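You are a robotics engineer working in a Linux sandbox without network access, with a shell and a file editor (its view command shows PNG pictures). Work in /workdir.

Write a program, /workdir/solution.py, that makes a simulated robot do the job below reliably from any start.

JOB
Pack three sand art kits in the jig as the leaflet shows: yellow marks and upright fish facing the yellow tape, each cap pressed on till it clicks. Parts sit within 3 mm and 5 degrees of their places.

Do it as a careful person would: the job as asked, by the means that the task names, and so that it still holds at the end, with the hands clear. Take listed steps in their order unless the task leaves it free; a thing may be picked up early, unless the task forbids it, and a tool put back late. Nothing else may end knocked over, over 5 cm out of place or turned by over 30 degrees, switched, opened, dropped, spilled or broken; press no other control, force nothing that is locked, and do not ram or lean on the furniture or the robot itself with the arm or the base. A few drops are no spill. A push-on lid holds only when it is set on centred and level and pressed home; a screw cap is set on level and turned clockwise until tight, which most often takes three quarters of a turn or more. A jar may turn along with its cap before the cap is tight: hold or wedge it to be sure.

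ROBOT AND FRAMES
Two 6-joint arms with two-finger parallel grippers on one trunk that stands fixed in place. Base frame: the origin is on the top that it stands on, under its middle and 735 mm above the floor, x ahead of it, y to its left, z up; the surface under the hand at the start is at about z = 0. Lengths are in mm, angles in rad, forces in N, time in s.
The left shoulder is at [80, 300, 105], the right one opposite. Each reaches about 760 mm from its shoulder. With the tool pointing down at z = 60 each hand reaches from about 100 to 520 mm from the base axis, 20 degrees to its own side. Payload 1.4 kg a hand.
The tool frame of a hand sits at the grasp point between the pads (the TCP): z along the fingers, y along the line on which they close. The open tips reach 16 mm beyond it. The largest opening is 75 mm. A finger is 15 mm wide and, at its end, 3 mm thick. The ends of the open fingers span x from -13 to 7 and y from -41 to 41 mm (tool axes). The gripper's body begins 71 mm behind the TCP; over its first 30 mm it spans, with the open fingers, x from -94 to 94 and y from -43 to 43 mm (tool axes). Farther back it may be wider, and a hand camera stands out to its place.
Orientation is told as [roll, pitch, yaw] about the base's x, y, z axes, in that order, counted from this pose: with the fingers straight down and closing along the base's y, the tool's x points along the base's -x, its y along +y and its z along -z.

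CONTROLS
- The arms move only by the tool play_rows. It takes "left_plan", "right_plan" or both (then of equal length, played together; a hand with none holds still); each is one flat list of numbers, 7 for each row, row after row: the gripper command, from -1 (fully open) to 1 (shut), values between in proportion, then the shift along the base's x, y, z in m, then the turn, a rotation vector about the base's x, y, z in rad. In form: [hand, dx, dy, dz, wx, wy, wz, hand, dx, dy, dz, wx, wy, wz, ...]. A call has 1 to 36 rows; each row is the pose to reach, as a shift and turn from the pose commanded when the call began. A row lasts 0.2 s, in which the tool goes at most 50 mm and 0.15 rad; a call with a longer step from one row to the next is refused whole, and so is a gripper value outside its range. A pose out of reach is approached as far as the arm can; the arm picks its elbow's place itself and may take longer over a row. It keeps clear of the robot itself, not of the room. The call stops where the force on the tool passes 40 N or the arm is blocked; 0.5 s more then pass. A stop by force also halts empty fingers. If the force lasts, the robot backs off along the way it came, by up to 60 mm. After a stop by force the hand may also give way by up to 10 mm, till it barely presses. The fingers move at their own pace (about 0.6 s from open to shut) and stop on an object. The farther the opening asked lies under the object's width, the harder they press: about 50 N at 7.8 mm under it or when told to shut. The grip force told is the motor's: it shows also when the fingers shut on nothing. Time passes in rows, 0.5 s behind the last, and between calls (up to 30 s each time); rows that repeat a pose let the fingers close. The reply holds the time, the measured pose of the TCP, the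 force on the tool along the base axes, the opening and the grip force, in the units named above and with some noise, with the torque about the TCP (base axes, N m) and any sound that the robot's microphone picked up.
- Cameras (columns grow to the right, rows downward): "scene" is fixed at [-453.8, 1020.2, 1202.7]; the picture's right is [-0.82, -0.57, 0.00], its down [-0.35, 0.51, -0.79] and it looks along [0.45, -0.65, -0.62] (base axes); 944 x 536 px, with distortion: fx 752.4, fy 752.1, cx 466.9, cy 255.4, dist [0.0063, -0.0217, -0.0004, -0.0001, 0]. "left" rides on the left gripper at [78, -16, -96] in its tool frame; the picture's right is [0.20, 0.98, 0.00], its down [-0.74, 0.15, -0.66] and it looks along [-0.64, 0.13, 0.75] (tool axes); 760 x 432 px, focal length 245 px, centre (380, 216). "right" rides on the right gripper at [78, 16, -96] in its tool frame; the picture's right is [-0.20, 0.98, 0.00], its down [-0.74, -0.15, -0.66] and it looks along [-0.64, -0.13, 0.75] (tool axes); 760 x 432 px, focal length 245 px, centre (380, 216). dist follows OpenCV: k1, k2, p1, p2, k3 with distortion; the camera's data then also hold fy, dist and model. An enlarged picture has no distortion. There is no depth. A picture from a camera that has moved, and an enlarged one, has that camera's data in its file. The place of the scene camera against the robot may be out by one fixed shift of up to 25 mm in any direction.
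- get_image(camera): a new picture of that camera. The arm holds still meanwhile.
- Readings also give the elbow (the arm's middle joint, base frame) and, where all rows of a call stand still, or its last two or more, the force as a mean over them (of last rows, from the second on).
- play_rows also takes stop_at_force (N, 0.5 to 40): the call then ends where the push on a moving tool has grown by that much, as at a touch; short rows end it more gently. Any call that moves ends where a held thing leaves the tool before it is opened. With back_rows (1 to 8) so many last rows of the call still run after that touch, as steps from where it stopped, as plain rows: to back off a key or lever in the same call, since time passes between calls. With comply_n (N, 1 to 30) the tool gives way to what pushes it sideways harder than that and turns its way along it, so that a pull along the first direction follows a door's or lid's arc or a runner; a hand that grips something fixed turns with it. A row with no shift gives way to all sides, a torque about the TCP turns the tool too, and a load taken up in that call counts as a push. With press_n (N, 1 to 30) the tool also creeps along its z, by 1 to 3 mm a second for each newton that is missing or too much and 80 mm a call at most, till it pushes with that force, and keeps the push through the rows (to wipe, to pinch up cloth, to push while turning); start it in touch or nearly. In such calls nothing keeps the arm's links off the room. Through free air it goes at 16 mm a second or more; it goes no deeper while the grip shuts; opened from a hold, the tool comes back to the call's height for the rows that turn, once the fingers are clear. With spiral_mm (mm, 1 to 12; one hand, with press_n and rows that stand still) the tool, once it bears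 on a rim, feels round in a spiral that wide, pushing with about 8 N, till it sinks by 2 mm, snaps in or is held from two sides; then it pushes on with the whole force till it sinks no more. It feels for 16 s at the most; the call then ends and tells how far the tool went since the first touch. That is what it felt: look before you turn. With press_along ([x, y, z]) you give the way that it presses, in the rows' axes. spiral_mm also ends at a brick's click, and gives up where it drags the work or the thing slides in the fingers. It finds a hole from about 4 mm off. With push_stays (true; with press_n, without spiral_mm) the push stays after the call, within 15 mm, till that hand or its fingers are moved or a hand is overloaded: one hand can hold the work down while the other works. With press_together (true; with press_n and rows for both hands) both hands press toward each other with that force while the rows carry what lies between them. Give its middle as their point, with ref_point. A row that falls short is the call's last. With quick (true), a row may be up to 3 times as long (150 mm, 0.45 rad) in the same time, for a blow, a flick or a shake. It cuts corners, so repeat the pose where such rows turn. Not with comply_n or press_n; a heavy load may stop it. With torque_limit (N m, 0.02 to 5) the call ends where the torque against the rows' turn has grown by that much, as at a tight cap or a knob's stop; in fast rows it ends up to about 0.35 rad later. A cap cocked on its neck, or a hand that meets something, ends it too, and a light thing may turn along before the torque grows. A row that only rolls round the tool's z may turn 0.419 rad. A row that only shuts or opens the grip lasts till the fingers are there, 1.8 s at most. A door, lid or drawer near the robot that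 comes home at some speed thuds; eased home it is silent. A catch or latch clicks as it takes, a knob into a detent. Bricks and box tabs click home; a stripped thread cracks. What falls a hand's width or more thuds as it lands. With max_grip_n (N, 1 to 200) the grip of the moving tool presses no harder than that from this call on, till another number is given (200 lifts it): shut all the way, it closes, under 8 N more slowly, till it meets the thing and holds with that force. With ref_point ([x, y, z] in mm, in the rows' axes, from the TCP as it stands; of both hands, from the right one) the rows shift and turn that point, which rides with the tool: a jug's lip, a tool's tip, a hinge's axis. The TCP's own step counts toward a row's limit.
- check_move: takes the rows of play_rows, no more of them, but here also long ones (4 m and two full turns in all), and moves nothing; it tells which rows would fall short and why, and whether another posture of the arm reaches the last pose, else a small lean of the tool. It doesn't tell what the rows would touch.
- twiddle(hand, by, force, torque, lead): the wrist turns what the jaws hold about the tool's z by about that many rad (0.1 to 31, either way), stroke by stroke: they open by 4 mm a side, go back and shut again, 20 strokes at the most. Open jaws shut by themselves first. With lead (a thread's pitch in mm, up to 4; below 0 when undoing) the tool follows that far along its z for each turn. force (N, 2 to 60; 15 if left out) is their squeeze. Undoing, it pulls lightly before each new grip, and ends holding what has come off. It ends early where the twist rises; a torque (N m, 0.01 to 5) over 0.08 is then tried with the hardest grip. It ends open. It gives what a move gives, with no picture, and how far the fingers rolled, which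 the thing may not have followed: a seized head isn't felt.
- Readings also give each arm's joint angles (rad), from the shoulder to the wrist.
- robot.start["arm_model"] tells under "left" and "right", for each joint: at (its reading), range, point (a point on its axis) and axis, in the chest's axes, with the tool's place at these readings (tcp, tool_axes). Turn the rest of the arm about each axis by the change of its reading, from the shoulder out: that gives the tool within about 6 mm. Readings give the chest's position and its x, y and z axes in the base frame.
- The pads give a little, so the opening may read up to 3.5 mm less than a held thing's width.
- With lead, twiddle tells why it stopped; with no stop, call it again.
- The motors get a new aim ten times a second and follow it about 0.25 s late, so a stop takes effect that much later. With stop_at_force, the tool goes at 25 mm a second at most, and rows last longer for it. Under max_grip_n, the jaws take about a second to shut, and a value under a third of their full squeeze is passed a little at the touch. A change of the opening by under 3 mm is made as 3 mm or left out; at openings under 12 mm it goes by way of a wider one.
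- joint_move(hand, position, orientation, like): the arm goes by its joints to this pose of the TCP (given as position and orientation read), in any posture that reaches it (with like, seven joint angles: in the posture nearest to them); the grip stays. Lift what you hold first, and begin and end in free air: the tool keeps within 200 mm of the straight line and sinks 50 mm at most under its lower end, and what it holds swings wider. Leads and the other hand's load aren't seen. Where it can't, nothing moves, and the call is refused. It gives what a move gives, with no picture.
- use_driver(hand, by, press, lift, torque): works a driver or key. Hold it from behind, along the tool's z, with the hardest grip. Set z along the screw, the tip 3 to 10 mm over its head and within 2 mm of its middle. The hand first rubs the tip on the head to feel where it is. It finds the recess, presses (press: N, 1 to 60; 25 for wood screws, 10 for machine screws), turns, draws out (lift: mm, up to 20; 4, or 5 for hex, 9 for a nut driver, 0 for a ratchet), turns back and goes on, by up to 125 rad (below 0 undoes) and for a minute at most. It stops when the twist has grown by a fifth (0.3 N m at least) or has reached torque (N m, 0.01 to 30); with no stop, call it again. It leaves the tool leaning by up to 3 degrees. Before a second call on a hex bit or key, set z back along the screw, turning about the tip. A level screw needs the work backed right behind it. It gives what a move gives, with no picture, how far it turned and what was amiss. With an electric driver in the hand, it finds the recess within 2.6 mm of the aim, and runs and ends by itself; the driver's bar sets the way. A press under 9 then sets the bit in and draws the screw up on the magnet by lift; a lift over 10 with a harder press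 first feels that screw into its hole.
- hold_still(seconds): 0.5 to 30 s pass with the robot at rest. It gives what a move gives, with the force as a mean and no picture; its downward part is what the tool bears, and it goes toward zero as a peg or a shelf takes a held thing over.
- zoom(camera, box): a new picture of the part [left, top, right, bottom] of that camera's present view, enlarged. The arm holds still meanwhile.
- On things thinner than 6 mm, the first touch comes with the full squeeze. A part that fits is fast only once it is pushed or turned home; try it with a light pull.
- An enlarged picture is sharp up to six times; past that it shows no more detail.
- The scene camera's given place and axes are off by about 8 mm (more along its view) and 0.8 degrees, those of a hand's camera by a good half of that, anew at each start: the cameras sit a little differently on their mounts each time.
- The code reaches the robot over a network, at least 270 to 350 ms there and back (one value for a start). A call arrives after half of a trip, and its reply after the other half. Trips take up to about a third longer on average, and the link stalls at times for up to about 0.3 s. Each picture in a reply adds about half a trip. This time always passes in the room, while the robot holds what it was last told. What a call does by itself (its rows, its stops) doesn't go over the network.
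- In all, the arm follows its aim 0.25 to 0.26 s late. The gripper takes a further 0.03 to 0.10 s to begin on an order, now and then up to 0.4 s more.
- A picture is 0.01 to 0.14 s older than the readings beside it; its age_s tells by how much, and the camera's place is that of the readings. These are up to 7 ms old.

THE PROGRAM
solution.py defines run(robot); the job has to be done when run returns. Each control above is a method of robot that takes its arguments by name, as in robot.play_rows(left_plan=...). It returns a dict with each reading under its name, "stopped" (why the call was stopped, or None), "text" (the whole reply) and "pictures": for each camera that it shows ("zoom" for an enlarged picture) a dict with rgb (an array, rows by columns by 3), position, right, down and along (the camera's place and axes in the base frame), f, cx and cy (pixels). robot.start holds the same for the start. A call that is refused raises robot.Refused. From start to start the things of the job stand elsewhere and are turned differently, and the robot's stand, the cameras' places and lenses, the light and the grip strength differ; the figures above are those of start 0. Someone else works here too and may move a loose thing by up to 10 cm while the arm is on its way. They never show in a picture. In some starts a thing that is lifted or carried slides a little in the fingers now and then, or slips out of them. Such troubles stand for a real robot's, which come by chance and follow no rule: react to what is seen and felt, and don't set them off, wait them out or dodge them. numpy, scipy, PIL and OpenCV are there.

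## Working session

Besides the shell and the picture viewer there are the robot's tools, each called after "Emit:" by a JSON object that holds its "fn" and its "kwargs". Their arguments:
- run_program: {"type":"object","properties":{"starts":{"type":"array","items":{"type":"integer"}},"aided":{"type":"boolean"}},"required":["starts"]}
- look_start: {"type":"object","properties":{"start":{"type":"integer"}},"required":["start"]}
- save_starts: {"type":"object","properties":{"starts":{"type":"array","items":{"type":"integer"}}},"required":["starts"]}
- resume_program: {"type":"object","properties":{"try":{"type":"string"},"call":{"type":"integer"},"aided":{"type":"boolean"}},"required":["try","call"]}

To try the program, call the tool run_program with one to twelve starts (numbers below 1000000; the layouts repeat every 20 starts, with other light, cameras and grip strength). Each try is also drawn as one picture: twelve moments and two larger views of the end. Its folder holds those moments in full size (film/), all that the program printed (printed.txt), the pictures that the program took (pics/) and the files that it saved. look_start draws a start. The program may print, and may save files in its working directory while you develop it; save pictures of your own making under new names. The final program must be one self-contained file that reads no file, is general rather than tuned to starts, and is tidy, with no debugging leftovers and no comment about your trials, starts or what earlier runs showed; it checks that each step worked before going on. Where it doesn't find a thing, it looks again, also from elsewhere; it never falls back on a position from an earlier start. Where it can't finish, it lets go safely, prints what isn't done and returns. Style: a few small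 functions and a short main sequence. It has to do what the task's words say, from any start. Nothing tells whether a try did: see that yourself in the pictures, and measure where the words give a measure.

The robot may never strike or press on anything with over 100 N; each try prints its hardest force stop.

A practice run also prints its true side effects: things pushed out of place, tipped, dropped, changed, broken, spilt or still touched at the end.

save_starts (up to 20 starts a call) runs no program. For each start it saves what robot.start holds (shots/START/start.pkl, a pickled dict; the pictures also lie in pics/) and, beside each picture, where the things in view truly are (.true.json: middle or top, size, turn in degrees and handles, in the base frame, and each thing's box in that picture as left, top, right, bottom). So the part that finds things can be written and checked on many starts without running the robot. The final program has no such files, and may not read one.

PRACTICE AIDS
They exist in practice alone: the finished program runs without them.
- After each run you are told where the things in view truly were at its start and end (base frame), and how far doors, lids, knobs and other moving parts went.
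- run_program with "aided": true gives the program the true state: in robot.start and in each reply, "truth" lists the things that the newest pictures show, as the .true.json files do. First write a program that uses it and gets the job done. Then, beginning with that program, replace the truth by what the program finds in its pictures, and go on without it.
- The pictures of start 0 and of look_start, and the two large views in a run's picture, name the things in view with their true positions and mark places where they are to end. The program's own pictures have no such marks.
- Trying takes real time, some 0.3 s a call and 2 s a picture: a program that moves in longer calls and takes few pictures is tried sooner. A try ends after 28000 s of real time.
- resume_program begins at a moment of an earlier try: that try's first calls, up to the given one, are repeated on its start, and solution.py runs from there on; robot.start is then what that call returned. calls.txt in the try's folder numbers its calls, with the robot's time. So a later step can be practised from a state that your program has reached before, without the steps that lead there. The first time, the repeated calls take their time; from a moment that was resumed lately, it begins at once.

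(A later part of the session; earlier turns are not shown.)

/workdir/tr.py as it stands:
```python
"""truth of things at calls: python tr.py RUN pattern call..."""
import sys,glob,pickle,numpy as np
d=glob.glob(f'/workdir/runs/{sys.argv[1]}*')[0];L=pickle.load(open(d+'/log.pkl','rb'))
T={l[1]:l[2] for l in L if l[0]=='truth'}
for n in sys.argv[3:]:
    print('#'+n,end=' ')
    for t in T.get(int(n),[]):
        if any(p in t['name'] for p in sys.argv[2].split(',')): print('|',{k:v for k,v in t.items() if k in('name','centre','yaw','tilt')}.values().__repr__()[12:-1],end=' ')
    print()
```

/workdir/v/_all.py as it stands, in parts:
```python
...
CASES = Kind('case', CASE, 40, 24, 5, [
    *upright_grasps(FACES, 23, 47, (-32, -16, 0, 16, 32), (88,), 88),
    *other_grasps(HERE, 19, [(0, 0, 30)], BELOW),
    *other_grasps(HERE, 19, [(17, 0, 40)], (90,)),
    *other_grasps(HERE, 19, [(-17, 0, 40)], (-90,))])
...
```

Emit:
{"fn": "run_program", "kwargs": {"starts": [47,48,30,32,33,34,35,38], "aided": true}}

```text
start 47: the program ran to its end; ended at 1318 s after 740 calls; force stops 0; side effects: none; picture: runs/021_start47/film.png
truly, at the start (base frame, mm): packing jig middle [261.0, -95.0, 20.0], turned -166.0 degrees; clear kit case middle [219.0, 145.0, 65.0], turned -85.0 degrees; fish picture board middle [214.0, -375.0, 71.0], turned -90.0 degrees; carded sand strip middle [215.0, -458.0, 67.0], turned -90.0 degrees; long peeling stick middle [213.0, -509.0, 68.0], turned -90.0 degrees; clear kit case middle [298.0, 152.0, 65.0], turned -85.0 degrees; fish picture board middle [294.0, -375.0, 71.0], turned -90.0 degrees; carded sand strip middle [295.0, -458.0, 67.0], turned -90.0 degrees; long peeling stick middle [294.0, -512.0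, 68.0], turned -90.0 degrees; clear kit case middle [378.0, 159.0, 65.0], turned -85.0 degrees; fish picture board middle [377.0, -375.0, 71.0], turned -90.0 degrees; carded sand strip middle [375.0, -458.0, 67.0], turned -90.0 degrees; long peeling stick middle [376.0, -508.0, 68.0], turned -90.0 degrees; red header cap middle [214.0, 250.0, 21.0], turned 176.0 degrees; red header cap middle [288.0, 269.0, 33.0], turned -85.0 degrees; red header cap middle [368.0, 277.0, 33.0], turned -85.0 degrees
truly, at the end (base frame, mm): packing jig middle [261.0, -95.0, 20.0], turned -166.0 degrees; clear kit case middle [368.0, -67.0, 64.0], turned -166.0 degrees; fish picture board middle [157.0, -128.0, 73.0], turned -166.0 degrees; carded sand strip middle [390.0, -59.0, 69.0], turned -166.0 degrees; long peeling stick middle [342.0, -73.0, 70.0], turned -21.0 degrees; clear kit case middle [262.0, -95.0, 64.0], turned -166.0 degrees; fish picture board middle [264.0, -99.0, 73.0], turned -166.0 degrees; carded sand strip middle [178.0, -115.0, 69.0], turned -167.0 degrees; long peeling stick middle [235.0, -99.0, 70.0], turned -17.0 degrees; clear kit case middle [155.0, -122.0, 64.0], turned -166.0 degrees; fish picture board middle [371.0, -73.0, 73.0], turned -166.0 degrees; carded sand strip middle [284.0, -87.0, 69.0], turned -166.0 degrees; long peeling stick middle [128.0, -126.0, 70.0], turned 47.0 degrees; red header cap middle [155.0, -122.0, 128.0], turned 14.0 degrees; red header cap middle [262.0, -95.0, 128.0], turned -166.0 degrees; red header cap middle [368.0, -67.0, 128.0], turned -166.0 degrees
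cpu 164 rss 332

start 48: the program ran to its end; ended at 3074 s after 1330 calls; force stops 2, the hardest at 42 N; side effects: kit cap1 is still touched; kit cap2 is still touched; picture: runs/021_start48/film.png
truly, at the start (base frame, mm): packing jig middle [250.0, -106.0, 20.0], turned -59.0 degrees; clear kit case middle [226.0, 143.0, 65.0], turned -87.0 degrees; fish picture board middle [214.0, -375.0, 71.0], turned -90.0 degrees; carded sand strip middle [215.0, -458.0, 67.0], turned -90.0 degrees; long peeling stick middle [217.0, -513.0, 68.0], turned -101.0 degrees; clear kit case middle [306.0, 147.0, 65.0], turned -87.0 degrees; fish picture board middle [294.0, -375.0, 71.0], turned -90.0 degrees; carded sand strip middle [295.0, -458.0, 67.0], turned -90.0 degrees; long peeling stick middle [294.0, -512.0, 68.0], turned -90.0 degrees; clear kit case middle [385.0, 152.0, 65.0], turned -87.0 degrees; fish picture board middle [377.0, -375.0, 71.0], turned -90.0 degrees; carded sand strip middle [375.0, -458.0, 67.0], turned -90.0 degrees; long peeling stick middle [376.0, -508.0, 68.0], turned -90.0 degrees; red header cap middle [219.0, 261.0, 33.0], turned -87.0 degrees; red header cap middle [261.0, 249.0, 21.0], turned -85.0 degrees; red header cap middle [334.0, 285.0, 21.0], turned 74.0 degrees
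truly, at the end (base frame, mm): packing jig middle [251.0, -105.0, 20.0], turned -59.0 degrees; clear kit case middle [194.0, -10.0, 64.0], turned -59.0 degrees; clear kit case middle [250.0, -105.0, 64.0], turned -59.0 degrees; carded sand strip middle [123.0, -18.0, 29.0], turned -59.0 degrees; red header cap middle [194.0, -10.0, 128.0], turned 121.0 degrees; red header cap middle [272.0, 297.0, 43.0], turned 36.0 degrees; red header cap middle [337.0, 293.0, 21.0], turned 73.0 degrees; case board middle [302.0, 205.0, 13.0], turned -87.0 degrees; napkin middle [373.0, 453.0, 35.0], its own corners [[369.0, 416.0, 4.0], [261.0, 380.0, 45.0], [389.0, 506.0, 69.0], [475.0, 530.0, 4.0]], 18% lying open; green cloth tub middle [375.0, 450.0, 35.0], turned -180.0 degrees
Gave up: a pose is out of reach.  Not packed: 2 x cap.
cpu 542 rss 516 ['#713 a cap would not go in', '#716 halted', '#762 a cap would not go in', '#815 a cap would not go in', '#846 stopped in row 5 (right hand): the force on the tool passed its limit ', '#949 a cap would not go in', '#952 halted', '#998 a cap would not go in', '#1049 a cap would not go in', '#1098 a cap would not go in', '#1190 stopped in row 7 (right hand): the force on the tool passed its limit ', '#1209 the hands have no place to meet', '#1245 the fingers missed a cap', '#1246 halted', '#1247 stopped in row 8 (left hand): the arm was blocked (hand on the other a', '#1312 halted', '#1324 halted', '#1324 a pose is out of reach', '#1325 halted', '#1326 halted', '#1327 halted', '#1327 an arm is held up', '#1328 halted', '#1330 halted', '#1330 a pose is out of reach']

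start 30: the program ran to its end; ended at 1349 s after 736 calls; force stops 0; side effects: none; picture: runs/021_start30/film.png
truly, at the start (base frame, mm): packing jig middle [275.0, -120.0, 20.0], turned -90.0 degrees; clear kit case middle [215.0, 137.0, 65.0], turned -90.0 degrees; fish picture board middle [214.0, -375.0, 71.0], turned -90.0 degrees; carded sand strip middle [215.0, -458.0, 67.0], turned -90.0 degrees; long peeling stick middle [213.0, -509.0, 68.0], turned -90.0 degrees; clear kit case middle [295.0, 137.0, 65.0], turned -90.0 degrees; fish picture board middle [294.0, -375.0, 71.0], turned -90.0 degrees; carded sand strip middle [295.0, -458.0, 67.0], turned -90.0 degrees; long peeling stick middle [294.0, -512.0, 68.0], turned -90.0 degrees; clear kit case middle [375.0, 137.0, 65.0], turned -90.0 degrees; fish picture board middle [377.0, -375.0, 71.0], turned -90.0 degrees; carded sand strip middle [375.0, -458.0, 67.0], turned -90.0 degrees; long peeling stick middle [376.0, -508.0, 68.0], turned -90.0 degrees; red header cap middle [215.0, 255.0, 33.0], turned -90.0 degrees; red header cap middle [295.0, 255.0, 33.0], turned -90.0 degrees; red header cap middle [375.0, 255.0, 33.0], turned -90.0 degrees
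truly, at the end (base frame, mm): packing jig middle [275.0, -120.0, 20.0], turned -90.0 degrees; clear kit case middle [275.0, -120.0, 64.0], turned -90.0 degrees; fish picture board middle [280.0, -10.0, 73.0], turned -90.0 degrees; carded sand strip middle [273.0, -205.0, 69.0], turned -90.0 degrees; long peeling stick middle [272.0, -148.0, 70.0], turned -46.0 degrees; clear kit case middle [275.0, -229.0, 64.0], turned -90.0 degrees; fish picture board middle [281.0, -119.0, 73.0], turned -90.0 degrees; carded sand strip middle [273.0, 12.0, 69.0], turned -90.0 degrees; long peeling stick middle [272.0, -257.0, 70.0], turned -46.0 degrees; clear kit case middle [275.0, -10.0, 64.0], turned -90.0 degrees; fish picture board middle [280.0, -228.0, 73.0], turned -90.0 degrees; carded sand strip middle [273.0, -98.0, 69.0], turned -90.0 degrees; long peeling stick middle [272.0, -39.0, 70.0], turned -12.0 degrees; red header cap middle [275.0, -229.0, 128.0], turned -90.0 degrees; red header cap middle [275.0, -10.0, 128.0], turned 90.0 degrees; red header cap middle [275.0, -120.0, 128.0], turned 90.0 degrees
cpu 172 rss 336

start 32: the program ran to its end; ended at 1585 s after 864 calls; force stops 0; side effects: none; picture: runs/021_start32/film.png
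truly, at the start (base frame, mm): packing jig middle [240.0, 1.0, 20.0], turned -173.0 degrees; clear kit case middle [215.0, 137.0, 65.0], turned -90.0 degrees; fish picture board middle [214.0, -375.0, 71.0], turned -90.0 degrees; carded sand strip middle [215.0, -458.0, 67.0], turned -90.0 degrees; long peeling stick middle [213.0, -509.0, 68.0], turned -90.0 degrees; clear kit case middle [295.0, 137.0, 65.0], turned -90.0 degrees; fish picture board middle [294.0, -375.0, 71.0], turned -90.0 degrees; carded sand strip middle [295.0, -458.0, 67.0], turned -90.0 degrees; long peeling stick middle [294.0, -512.0, 68.0], turned -90.0 degrees; clear kit case middle [375.0, 137.0, 65.0], turned -90.0 degrees; fish picture board middle [377.0, -375.0, 71.0], turned -90.0 degrees; carded sand strip middle [375.0, -458.0, 67.0], turned -90.0 degrees; long peeling stick middle [376.0, -508.0, 68.0], turned -90.0 degrees; red header cap middle [215.0, 255.0, 33.0], turned -90.0 degrees; red header cap middle [295.0, 255.0, 33.0], turned -90.0 degrees; red header cap middle [390.0, 285.0, 21.0], turned -50.0 degrees
truly, at the end (base frame, mm): packing jig middle [240.0, 1.0, 20.0], turned -173.0 degrees; clear kit case middle [349.0, 15.0, 64.0], turned -173.0 degrees; fish picture board middle [133.0, -17.0, 73.0], turned -173.0 degrees; carded sand strip middle [155.0, -7.0, 69.0], turned -173.0 degrees; long peeling stick middle [213.0, 3.0, 70.0], turned -29.0 degrees; clear kit case middle [241.0, 1.0, 64.0], turned -173.0 degrees; fish picture board middle [243.0, -3.0, 73.0], turned -173.0 degrees; carded sand strip middle [370.0, 22.0, 69.0], turned -173.0 degrees; long peeling stick middle [102.0, -14.0, 70.0], turned 96.0 degrees; clear kit case middle [131.0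, -12.0, 64.0], turned -173.0 degrees; fish picture board middle [350.0, 10.0, 73.0], turned -173.0 degrees; carded sand strip middle [262.0, 8.0, 69.0], turned -173.0 degrees; long peeling stick middle [321.0, 14.0, 70.0], turned -1.0 degrees; red header cap middle [131.0, -12.0, 128.0], turned -173.0 degrees; red header cap middle [349.0, 15.0, 129.0], turned -173.0 degrees; red header cap middle [241.0, 1.0, 129.0], turned 7.0 degrees
cpu 182 rss 322 ['#752 a cap has slid in the fingers']

start 33: the program ran to its end; ended at 1541 s after 808 calls; force stops 0; side effects: none; picture: runs/021_start33/film.png
truly, at the start (base frame, mm): packing jig middle [238.0, -44.0, 20.0], turned 173.0 degrees; clear kit case middle [221.0, 147.0, 65.0], turned -96.0 degrees; fish picture board middle [214.0, -375.0, 71.0], turned -90.0 degrees; carded sand strip middle [215.0, -458.0, 67.0], turned -90.0 degrees; long peeling stick middle [213.0, -509.0, 68.0], turned -90.0 degrees; clear kit case middle [300.0, 139.0, 65.0], turned -96.0 degrees; fish picture board middle [294.0, -375.0, 71.0], turned -90.0 degrees; carded sand strip middle [295.0, -458.0, 67.0], turned -90.0 degrees; long peeling stick middle [294.0, -512.0, 68.0], turned -90.0 degrees; clear kit case middle [380.0, 131.0, 65.0], turned -96.0 degrees; fish picture board middle [377.0, -375.0, 71.0], turned -90.0 degrees; carded sand strip middle [375.0, -458.0, 67.0], turned -90.0 degrees; long peeling stick middle [376.0, -508.0, 68.0], turned -90.0 degrees; red header cap middle [233.0, 265.0, 33.0], turned -96.0 degrees; red header cap middle [272.0, 251.0, 21.0], turned -100.0 degrees; red header cap middle [370.0, 270.0, 21.0], turned 96.0 degrees
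truly, at the end (base frame, mm): packing jig middle [238.0, -44.0, 20.0], turned 173.0 degrees; clear kit case middle [239.0, -43.0, 64.0], turned 173.0 degrees; fish picture board middle [129.0, -36.0, 73.0], turned 173.0 degrees; carded sand strip middle [152.0, -28.0, 69.0], turned 173.0 degrees; long peeling stick middle [211.0, -38.0, 70.0], turned -42.0 degrees; clear kit case middle [347.0, -57.0, 64.0], turned 173.0 degrees; fish picture board middle [346.0, -63.0, 73.0], turned 173.0 degrees; carded sand strip middle [260.0, -41.0, 69.0], turned 173.0 degrees; long peeling stick middle [319.0, -51.0, 70.0], turned -41.0 degrees; clear kit case middle [128.0, -30.0, 64.0], turned 173.0 degrees; fish picture board middle [239.0, -49.0, 73.0], turned 173.0 degrees; carded sand strip middle [371.0, -58.0, 69.0], turned 173.0 degrees; long peeling stick middle [100.0, -24.0, 70.0], turned 28.0 degrees; red header cap middle [128.0, -30.0, 128.0], turned 173.0 degrees; red header cap middle [239.0, -43.0, 128.0], turned 173.0 degrees; red header cap middle [347.0, -57.0, 128.0], turned 174.0 degrees
cpu 195 rss 353 ['#578 halted']

start 34: the program ran to its end; ended at 1599 s after 871 calls; force stops 0; side effects: none; picture: runs/021_start34/film.png
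truly, at the start (base frame, mm): packing jig middle [318.0, 174.0, 20.0], turned -150.0 degrees; clear kit case middle [265.0, 387.0, 65.0], turned -90.0 degrees; fish picture board middle [264.0, -125.0, 71.0], turned -90.0 degrees; carded sand strip middle [265.0, -208.0, 67.0], turned -90.0 degrees; long peeling stick middle [263.0, -259.0, 68.0], turned -90.0 degrees; clear kit case middle [345.0, 387.0, 65.0], turned -90.0 degrees; fish picture board middle [344.0, -125.0, 71.0], turned -90.0 degrees; carded sand strip middle [345.0, -208.0, 67.0], turned -90.0 degrees; long peeling stick middle [344.0, -262.0, 68.0], turned -90.0 degrees; clear kit case middle [425.0, 387.0, 65.0], turned -90.0 degrees; fish picture board middle [427.0, -125.0, 71.0], turned -90.0 degrees; carded sand strip middle [425.0, -208.0, 67.0], turned -90.0 degrees; long peeling stick middle [426.0, -258.0, 68.0], turned -90.0 degrees; red header cap middle [265.0, 505.0, 33.0], turned -90.0 degrees; red header cap middle [332.0, 515.0, 21.0], turned 82.0 degrees; red header cap middle [444.0, 492.0, 21.0], turned 155.0 degrees
truly, at the end (base frame, mm): packing jig middle [318.0, 174.0, 20.0], turned -150.0 degrees; clear kit case middle [414.0, 229.0, 64.0], turned -150.0 degrees; fish picture board middle [418.0, 224.0, 73.0], turned -150.0 degrees; carded sand strip middle [337.0, 187.0, 69.0], turned -150.0 degrees; long peeling stick middle [389.0, 217.0, 70.0], turned -103.0 degrees; clear kit case middle [317.0, 174.0, 64.0], turned -150.0 degrees; fish picture board middle [227.0, 115.0, 73.0], turned -150.0 degrees; carded sand strip middle [240.0, 131.0, 69.0], turned -150.0 degrees; long peeling stick middle [292.0, 163.0, 70.0], turned 19.0 degrees; clear kit case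 middle [223.0, 119.0, 64.0], turned -150.0 degrees; fish picture board middle [320.0, 170.0, 73.0], turned -150.0 degrees; carded sand strip middle [433.0, 242.0, 69.0], turned -155.0 degrees; red header cap middle [414.0, 229.0, 128.0], turned -150.0 degrees; red header cap middle [222.0, 120.0, 129.0], turned -150.0 degrees; red header cap middle [317.0, 174.0, 129.0], turned 30.0 degrees
cpu 178 rss 335

start 35: the program ran to its end; ended at 3430 s after 1146 calls; force stops 1, the hardest at 40 N; side effects: none; picture: runs/021_start35/film.png
truly, at the start (base frame, mm): packing jig middle [251.0, -104.0, 20.0], turned 35.0 degrees; clear kit case middle [211.0, 135.0, 65.0], turned -92.0 degrees; fish picture board middle [214.0, -375.0, 71.0], turned -90.0 degrees; carded sand strip middle [215.0, -458.0, 67.0], turned -90.0 degrees; long peeling stick middle [213.0, -513.0, 68.0], turned -91.0 degrees; clear kit case middle [291.0, 132.0, 65.0], turned -92.0 degrees; fish picture board middle [294.0, -375.0, 71.0], turned -90.0 degrees; carded sand strip middle [295.0, -458.0, 67.0], turned -90.0 degrees; long peeling stick middle [294.0, -512.0, 68.0], turned -90.0 degrees; clear kit case middle [370.0, 130.0, 65.0], turned -92.0 degrees; fish picture board middle [377.0, -375.0, 71.0], turned -90.0 degrees; carded sand strip middle [375.0, -458.0, 67.0], turned -90.0 degrees; long peeling stick middle [376.0, -508.0, 68.0], turned -90.0 degrees; red header cap middle [219.0, 232.0, 21.0], turned 9.0 degrees; red header cap middle [294.0, 250.0, 33.0], turned -92.0 degrees; red header cap middle [403.0, 235.0, 21.0], turned -163.0 degrees
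truly, at the end (base frame, mm): packing jig middle [251.0, -104.0, 20.0], turned 35.0 degrees; clear kit case middle [162.0, -167.0, 64.0], turned 35.0 degrees; fish picture board middle [338.0, -37.0, 73.0], turned 35.0 degrees; clear kit case middle [252.0, -104.0, 64.0], turned 35.0 degrees; fish picture board middle [159.0, -162.0, 73.0], turned 35.0 degrees; clear kit case middle [341.0, -40.0, 64.0], turned 35.0 degrees; fish picture board middle [250.0, -99.0, 73.0], turned 35.0 degrees; red header cap middle [341.0, -40.0, 128.0], turned 35.0 degrees; red header cap middle [162.0, -167.0, 128.0], turned -145.0 degrees; red header cap middle [252.0, -104.0, 128.0], turned -145.0 degrees
cpu 2147 rss 2162 ['#774 stopped in row 1 (right hand): the held thing left the tool; the comma', '#775 halted', '#776 stopped in row 7 (right hand): the force on the tool passed its limit ', '#778 a part slipped out of the fingers', '#818 something of the job is not to be seen', '#903 something of the job is not to be seen', '#948 something of the job is not to be seen', '#1049 no cap can be brought to its place']

start 38: the program ran to its end; ended at 1759 s after 506 calls; force stops 0; side effects: none; picture: runs/021_start38/film.png
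truly, at the start (base frame, mm): packing jig middle [238.0, -103.0, 20.0], turned 11.0 degrees; clear kit case middle [215.0, 137.0, 65.0], turned -90.0 degrees; fish picture board middle [214.0, -375.0, 71.0], turned -90.0 degrees; carded sand strip middle [215.0, -458.0, 67.0], turned -90.0 degrees; long peeling stick middle [213.0, -509.0, 68.0], turned -90.0 degrees; clear kit case middle [295.0, 137.0, 65.0], turned -90.0 degrees; fish picture board middle [294.0, -375.0, 71.0], turned -90.0 degrees; carded sand strip middle [295.0, -458.0, 67.0], turned -90.0 degrees; long peeling stick middle [294.0, -512.0, 68.0], turned -90.0 degrees; clear kit case middle [375.0, 137.0, 65.0], turned -90.0 degrees; fish picture board middle [377.0, -375.0, 71.0], turned -90.0 degrees; carded sand strip middle [375.0, -458.0, 67.0], turned -90.0 degrees; long peeling stick middle [376.0, -508.0, 68.0], turned -90.0 degrees; red header cap middle [218.0, 295.0, 21.0], turned 105.0 degrees; red header cap middle [295.0, 255.0, 33.0], turned -90.0 degrees; red header cap middle [389.0, 262.0, 21.0], turned -89.0 degrees
truly, at the end (base frame, mm): packing jig middle [238.0, -103.0, 20.0], turned 11.0 degrees; clear kit case middle [380.0, 37.0, 23.0], turned -6.0 degrees; fish picture board middle [214.0, -375.0, 71.0], turned -90.0 degrees; carded sand strip middle [215.0, -458.0, 67.0], turned -90.0 degrees; long peeling stick middle [213.0, -509.0, 68.0], turned -90.0 degrees; fish picture board middle [294.0, -375.0, 71.0], turned -90.0 degrees; carded sand strip middle [295.0, -458.0, 67.0], turned -90.0 degrees; long peeling stick middle [294.0, -512.0, 68.0], turned -90.0 degrees; clear kit case middle [239.0, -103.0, 64.0], turned 10.0 degrees; fish picture board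 middle [377.0, -375.0, 71.0], turned -90.0 degrees; carded sand strip middle [375.0, -458.0, 67.0], turned -90.0 degrees; long peeling stick middle [376.0, -508.0, 68.0], turned -90.0 degrees; red header cap middle [218.0, 295.0, 21.0], turned 105.0 degrees; red header cap middle [295.0, 255.0, 33.0], turned -90.0 degrees; red header cap middle [389.0, 262.0, 21.0], turned -89.0 degrees
Gave up: no case can be brought to its place.  Not packed: 1 x case, 3 x board, 3 x strip, 3 x stick, 3 x cap.
cpu 460 rss 690 ['#197 a part slipped out of the fingers', '#222 no case can be brought to its place', '#237 no case can be brought to its place', '#253 no case can be brought to its place', '#307 no case can be brought to its place', '#325 no case can be brought to its place', '#338 no case can be brought to its place', '#354 no case can be brought to its place', '#413 no case can be brought to its place', '#429 no case can be brought to its place', '#442 no case can be brought to its place', '#457 no case can be brought to its place', '#504 no case can be brought to its place']
```

```bash
cd /workdir && export OMP_NUM_THREADS=1 OPENBLAS_NUM_THREADS=1 && python fin.py 021 | cut -c1-250; f=runs/021_start38/log.txt; n=$(grep -n "SETBACK a part slipped" $f | cut -d: -f1); grep "^>>" $f | head -11; sed -n "$((n-12)),$((n))p" $f | grep -v "fingers merit\|JIG merit\|RACK merit\|TRAY merit" | cut -c1-180; python tr.py 021_start38 case 193 194 195 196 197; python - <<'EOF'
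from dev import *
for g in (31,5,65,91,97,128):
    p=CASES.pose[g];print(g,p[:3,3],'z',p[:3,2],'x',p[:3,0],CASES.width[g])
EOF
```

```text
021_start30 15 worst mm 3.0 deg 3 [(('strip', 1), array([  3.,   0.,   0., 736.]))]
021_start32 15 worst mm 2.7 deg 0 []
021_start33 15 worst mm 3.0 deg 1 [(('strip', 0), array([  3.,   0.,   0., 808.]))]
021_start34 15 worst mm 1.7 deg 5 [(('strip', -1), array([  2.,  -5.,   0., 871.]))]
021_start35 15 worst mm 2.7 deg 2 []
021_start38 2 worst mm 1.0 deg 1 []
021_start47 15 worst mm 2.6 deg 1 []
021_start48 15 worst mm 73.0 deg 179 [(('board', 1), array([   3.,    0.,    0., 1330.])), (('strip', 1), array([ 4.00e+00, -1.00e+00,  0.00e+00,  1.33e+03])), (('strip', -1), array([ 73.,  -3.,  12., 431.])), (('cap', 0), array([  26.,    0.,  177.,
>> survey 
>> locate    
>> locate    
>> take  left case CASE[293. 135.  11.] 91 
>> put left case 91
>> take  left case CASE[372. 134.  11.] 65 
>> put left case 65
>> take  right case CASE[212. 135.  11.] 97 
>> hand_over  right left 128
>> take  left case CASE[446.  54. 393.] 128 
>> hand_over  left right 31
#189 t=465 right rows=3 d=[ 8.66 34.28  5.54] p=[363.1   6.1 294.4] f=[ 0.6 -2.  -2.1] gap=46.7  
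#190 zoom {'camera': 'right', 'box': [122, 24, 590, 290]}
    fit[633] CASE merit 0.69 n 300 sh 0.96 step [ 1.29 -1.42  0.17 -0.15 -0.17  0.01] sd [0.98 0.97 0.84 0.33 0.34 0.34]
#191 t=467 right rows=1 d=[1.79 6.66 3.09] p=[364.9  12.3 298.3] f=[-2.2 -2.  -0.8] gap=46.7  
#192 t=468 right rows=1 d=[ 0.74  4.43 -0.24] p=[366.5  17.7 299.2] f=[-0.4 -0.5 -2.8] gap=46.7  
#193 t=470 right rows=1 d=[0. 0. 0.] p=[366.7  18.3 297.9] f=[ 0.3 -1.2  0.2] gap=21.8 {'max_grip_n': 40} 
#194 t=471 left rows=1 d=[0. 0. 0.] p=[381.2  82.1 298.1] f=[ 0.  -0.1 -0.3] gap=43.5 {'max_grip_n': 200} 
#195 t=473 left rows=6 d=[-33.8   67.6   24.42] p=[349.2 149.1 316.7] f=[-0.5 -1.4 -1. ] gap=43.5  
>> put right case 31
#196 t=478 left rows=19 d=[ 12.23 154.72 306.89] p=[360.4 303.8 621.2] f=[-0.1  0.9  2. ] gap=43.5  
#197 t=482 right rows=18 d=[ -96.41   25.6  -107.17] p=[297.2  50.4 206.8] f=[ 0.  -0.5  1. ] gap=0.0  {'stopped': 'stopped in row 14 (right hand): the held thing left the tool; th
   TEXT heard: thud | stopped in row 14 (right hand): the held thing left the tool; the commanded pose is now the measured one
!! SETBACK a part slipped out of the fingers
#193 | ['clear kit case', [379.0, 48.0, 291.0], 165.0, 96] | ['clear kit case', [346.0, -82.0, 64.0], 11.0, 0] | ['clear kit case', [239.0, -103.0, 64.0], 10.0, 0] 
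#194 | ['clear kit case', [379.0, 48.0, 291.0], 165.0, 96] | ['clear kit case', [346.0, -82.0, 64.0], 11.0, 0] | ['clear kit case', [239.0, -103.0, 64.0], 10.0, 0] 
#195 | ['clear kit case', [379.0, 48.0, 291.0], 165.0, 96] | ['clear kit case', [346.0, -82.0, 64.0], 11.0, 0] | ['clear kit case', [239.0, -103.0, 64.0], 10.0, 0] 
#196 | ['clear kit case', [379.0, 48.0, 291.0], 165.0, 96] | ['clear kit case', [346.0, -82.0, 64.0], 11.0, 0] | ['clear kit case', [239.0, -103.0, 64.0], 10.0, 0] 
#197 | ['clear kit case', [380.0, 37.0, 23.0], -6.0, 105] | ['clear kit case', [346.0, -82.0, 64.0], 11.0, 0] | ['clear kit case', [239.0, -103.0, 64.0], 10.0, 0] 
31 [ 0.  0. 88.] z [ 0.12  0.   -0.99] x [-0.99  0.   -0.12] 23
5 [-32.   0.  88.] z [ 0.12  0.   -0.99] x [-0.99  0.   -0.12] 23
65 [32. -0. 88.] z [ 0.37 -0.   -0.93] x [ 0.93 -0.    0.37] 23
91 [ 0.  0. 88.] z [ 0.37 -0.   -0.93] x [ 0.93 -0.    0.37] 23
97 [ 0.  0. 88.] z [-0.37  0.   -0.93] x [ 0.93 -0.   -0.37] 23
128 [11.31  0.   18.69] z [-0.71  0.    0.71] x [0.71 0.   0.71] 19
```

```bash
cd /workdir && wc -l src/*.py && cat src/a_head.py src/b_shapes.py
```

```text
   75 src/a_head.py
  117 src/b_shapes.py
  227 src/c_vision.py
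   42 src/d_kinematics.py
  136 src/e_belief.py
  103 src/f_room.py
  158 src/g_plan.py
  163 src/h_arm.py
  147 src/i_cell.py
   96 src/j_survey.py
  342 src/k_act.py
 1606 total
"""Packs three sand art kits in the jig, in the order of the leaflet.

Lengths are in mm.  A pose is a 4x4 matrix.  A part's own frame stands in the middle of its foot:
x to the right as seen from its front, y to its back, z up.
"""
import contextlib
import functools
import itertools
from collections import namedtuple

import cv2
import numpy as np
from scipy.optimize import linear_sum_assignment
from scipy.spatial.transform import Rotation

RNG = np.random.default_rng(0)


class Setback(Exception):
    """A step didn't work; the robot takes stock and plans anew."""


# ---------------------------------------------------------------- poses

def shift(x=0.0, y=0.0, z=0.0):
    step = np.stack(np.broadcast_arrays(x, y, z), -1)
    pose = np.tile(np.eye(4), step.shape[:-1] + (1, 1))
    pose[..., :3, 3] = step
    return pose


def turn(axis, degrees):
    pose = np.eye(4)
    pose[:3, :3] = Rotation.from_euler(axis, degrees, degrees=True).as_matrix()
    return pose


def twist(step):
    """The poses for steps of the form [x, y, z, rotation vector]."""
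    step = np.asarray(step, float)
    pose = np.zeros(step.shape[:-1] + (4, 4))
    pose[..., :3, :3] = Rotation.from_rotvec(step[..., 3:].reshape(-1, 3)).as_matrix().reshape(step.shape[:-1] + (3, 3))
    pose[..., :3, 3], pose[..., 3, 3] = step[..., :3], 1
    return pose


def untwist(pose):
    return np.concatenate([pose[..., :3, 3], Rotation.from_matrix(pose[..., :3, :3]).as_rotvec()], -1)


def inv(pose):
    return np.linalg.inv(pose)


def dot(a, b):
    return (a * b).sum(-1)


def apply(pose, points):
    return points @ np.swapaxes(pose[..., :3, :3], -1, -2) + pose[..., None, :3, 3]


def separation(a, b, lever=70):
    """How far poses are apart; a turn counts as it moves the end of a lever."""
    return np.linalg.norm(untwist(inv(a) @ b) * np.repeat((1, lever), 3), axis=-1)


def spread(frame, mm=1.0, degrees=np.degrees(1)):
    """Six columns: steps of these sizes along and about the axes of a frame."""
    axes, origin = frame[:3, :3], frame[:3, 3]
    steps = np.block([[axes, np.cross(origin, axes.T).T], [np.zeros((3, 3)), axes]])
    return steps * np.r_[np.ones(3) * mm, np.ones(3) * np.radians(degrees)]


HERE, NOWHERE, DOWN, UP = np.eye(4), shift(z=-9000), turn('y', 180), np.array([0.0, 0.0, 1.0])


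# ---------------------------------------------------------------- shapes

COLOURS = dict(table=(165, 178, 170), brown=(160, 139, 103), pit=(104, 87, 64), tape=(216, 228, 138),
               wood=(174, 162, 128), bar=(158, 136, 104), white=(195, 204, 195), hole=(150, 153, 142),
               red=(196, 94, 96), label=(219, 212, 140), fish=(227, 236, 159), card=(188, 196, 185),
               stick=(239, 228, 183), blister=(201, 209, 199), black=(85, 88, 85))
OPPONENT = np.array([[0.09, 0.09, 0.09], [1, -1, 0], [0.32, 0.32, -0.64]], np.float32).T


class Shape:
    """A thing's faces, each a quadrilateral with a paint, marks along their edges, and the boxes
    (x0, x1, y0, y1, z0, z1) that it fills."""

    def __init__(self, faces, boxes=None):
        self.faces, self.quads = faces, np.array([quad for quad, _ in faces], float)
        self.paint = np.array([paint for _, paint in faces])
        self.boxes = np.reshape(boxes or np.c_[self.quads.min((0, 1)), self.quads.max((0, 1))], (-1, 3, 2))
        self.bounds = np.c_[self.boxes.min((0, 2)), self.boxes.max((0, 2))]
        ends = {tuple(sorted([tuple(a), tuple(b)])) for quad in self.quads.round(3)
                for a, b in zip(quad, np.roll(quad, 1, 0)) if (a != b).any()}
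        marks, steps = [], []
        for a, b in np.array(sorted(ends)):
            count = int(np.linalg.norm(b - a) / 0.6) + 1
            marks.append(a + np.outer(np.arange(count) + 0.5, b - a) / count)
            steps.append(np.tile((b - a) / count, (count, 1)))
        self.marks, self.steps = np.concatenate(marks), np.concatenate(steps)

    def carrying(self, riders):
        return Shape(self.faces + [face for shape, pose in riders for face in placed(shape.faces, pose)]) if riders else self


def ring(x0, x1, y0, y1, z):
    return np.array([[x0, y0, z], [x1, y0, z], [x1, y1, z], [x0, y1, z]], float)


def loft(low, high, paints):
    """The faces between two rings; of a box, these are its front, right, back and left."""
    paints = itertools.cycle(paints.split())
    return [([low[i - 1], low[i], high[i], high[i - 1]], next(paints)) for i in np.roll(range(len(low)), -1)]


def block(x0, x1, y0, y1, z0, z1, paint, sides=None):
    low, high = ring(x0, x1, y0, y1, z0), ring(x0, x1, y0, y1, z1)
    return loft(low, high, sides or paint) + [(high, paint), (low[::-1], paint)]


def hollow(x, y, length, width, top, depth, bevel, paint, inside):
    """An opening in a top face, with a bevelled mouth."""
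    mouth, neck, floor = [ring(x - length / 2 - b, x + length / 2 + b, y - width / 2 - b, y + width / 2 + b, z)
                          for b, z in ((bevel, top), (0, top - bevel), (0, top - depth))]
    return ([(mouth, 'opening'), (floor, inside)] + loft(floor[::-1], neck[::-1], inside)
            + (loft(neck[::-1], mouth[::-1], paint) if bevel else []))


def window(length, height, y, z, depth):
    """A clear pane in a front face: the walls behind it show, but what lies beyond them can't be foretold."""
    mouth, floor, *walls = placed(hollow(0, z, length, height, -y, depth, 0, 'white', 'white'), turn('x', 90))
    return [mouth, (floor[0], 'clear'), *walls]


def sticker(x0, x1, y, z0, z1, paint):
    """A patch on a front face."""
    return [([[x0, y, z0], [x1, y, z0], [x1, y, z1], [x0, y, z1]], paint)]


def rod(radius, length, paint):
    angles = np.arange(12) * np.pi / 6
    low = np.c_[radius * np.cos(angles), radius * np.sin(angles), np.zeros(12)]
    high = low + (0, 0, length)
    fans = [[0, i, i + 1, i + 2] for i in range(1, 11, 2)]
    return loft(low, high, paint) + [(high[fan], paint) for fan in fans] + [(low[fan[::-1]], paint) for fan in fans]


def placed(faces, pose):
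    return [(apply(pose, np.array(quad, float)), paint) for quad, paint in faces]


ROWS = (-80, 0, 80)
POCKETS = (-110, 0, 110)
JIG = Shape(block(-167.5, 167.5, -40, 40, 0, 40, 'brown') + sticker(-65.4, 65.4, -40.05, 9.8, 30.6, 'label')
            + [(ring(-160.4, 160.4, -37.15, -24.95, 40.05), 'tape')]
            + [face for x in POCKETS for face in hollow(x, 0, 95.1, 19.95, 40, 29.5, 2.25, 'brown', 'pit')])
RACK = Shape(block(-105, 105, -115, 115, 0, 8.5, 'wood')
             + [face for y in ROWS for face in block(-100, 100, y - 11, y + 11, 8.5, 33.5, 'bar')
                + hollow(-50, y, 88.9, 4.8, 33.5, 21, 0, 'bar', 'pit') + hollow(33, y, 28.9, 8.5, 33.5, 21, 0, 'bar', 'pit')],
             [(-105, 105, -115, 115, 0, 8.5)] + [(-100, 100, y - 11, y + 11, 0, 33.5) for y in ROWS])
TRAY = Shape(block(-114.5, 114.5, -114.5, 114.5, 0, 9, 'wood')
             + [face for y in ROWS for face in block(4, 112, y - 17, y + 17, 9, 25, 'bar')
                + hollow(58, y, 97, 22.4, 25, 14, 0, 'bar', 'pit')],
             [(-114.5, 114.5, -114.5, 114.5, 0, 9)] + [(4, 112, y - 17, y + 17, 0, 25) for y in ROWS])
CASE = Shape(block(-47, 47, -9.5, 9.5, 0, 89.1, 'white')
             + [face for yaw in (0, 180) for face in placed(window(90, 87, -9.5, 45.5, 19), turn('z', yaw))]
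             + block(-49, 49, -11.35, 11.35, 89.1, 93.6, 'white') + sticker(-30, 30, -11.4, 89.4, 93.3, 'tape')
             + block(-47, 47, -9.6, 9.6, 93.6, 108, 'white') + hollow(0, 5.6, 87.6, 3.8, 108, 14, 0.7, 'white', 'hole')
             + hollow(-22, -2.73, 28.7, 9.3, 108, 14, 0.7, 'white', 'hole')
             + hollow(28.05, -2.71, 8.3, 9.3, 108, 14, 0.7, 'white', 'hole'))
BOARD = Shape(block(-42.5, 42.5, -1, 1, 0, 117, 'white', 'fish white card white'))
STRIP = Shape(block(-12.5, 12.5, 2.2, 3, 0, 110, 'card') + block(-10, 10, -3, 2.2, 3, 107, 'blister'),
              [(-12.5, 12.5, -3, 3, 0, 110)])
STICK = Shape(rod(3, 112, 'stick'))
CAP = Shape(block(-49.5, 49.5, -12, 12, 0, 32.5, 'red') + block(-18, 18, -1.3, 1.3, 32.5, 47.5, 'red')
            + [face for yaw in (0, 180) for face in placed(sticker(-35.1, 35.1, -12.1, 4.9, 27, 'label'), turn('z', yaw))],
            [(-49.5, 49.5, -12, 12, 0, 32.5), (-18, 18, -1.3, 1.3, 0, 47.5)])
LINK = Shape(block(-38, 38, -38, 38, -30, 290, 'clear'))


@functools.cache
def fingers(gap):
    """The gripper in its tool frame, as the hand's camera sees it."""
    rings = [np.array([[far, 0, z], [near, 0, z], [near, thick, z], [far, min(thick, 4), z]]) for z, near, far, thick
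             in ((-63, 7.5, -75, 25), (-45, 7.5, -48.9, 20.05), (-10.6, 7.15, -26.2, 6.33), (16, 6.05, -6.25, 2.66))]
    faces = placed(loft(*rings[:2], 'clear') + loft(*rings[1:3], 'black') + loft(*rings[2:], 'black')
                   + [(rings[3], 'black')], shift(y=gap / 2))
    return Shape(faces + [(quad[::-1] * (1, -1, 1), paint) for quad, paint in faces]
                 + block(-94, 15, -43, 43, -100, -63, 'clear') + block(-80, -8, -36, 36, -260, -100, 'clear'))
```

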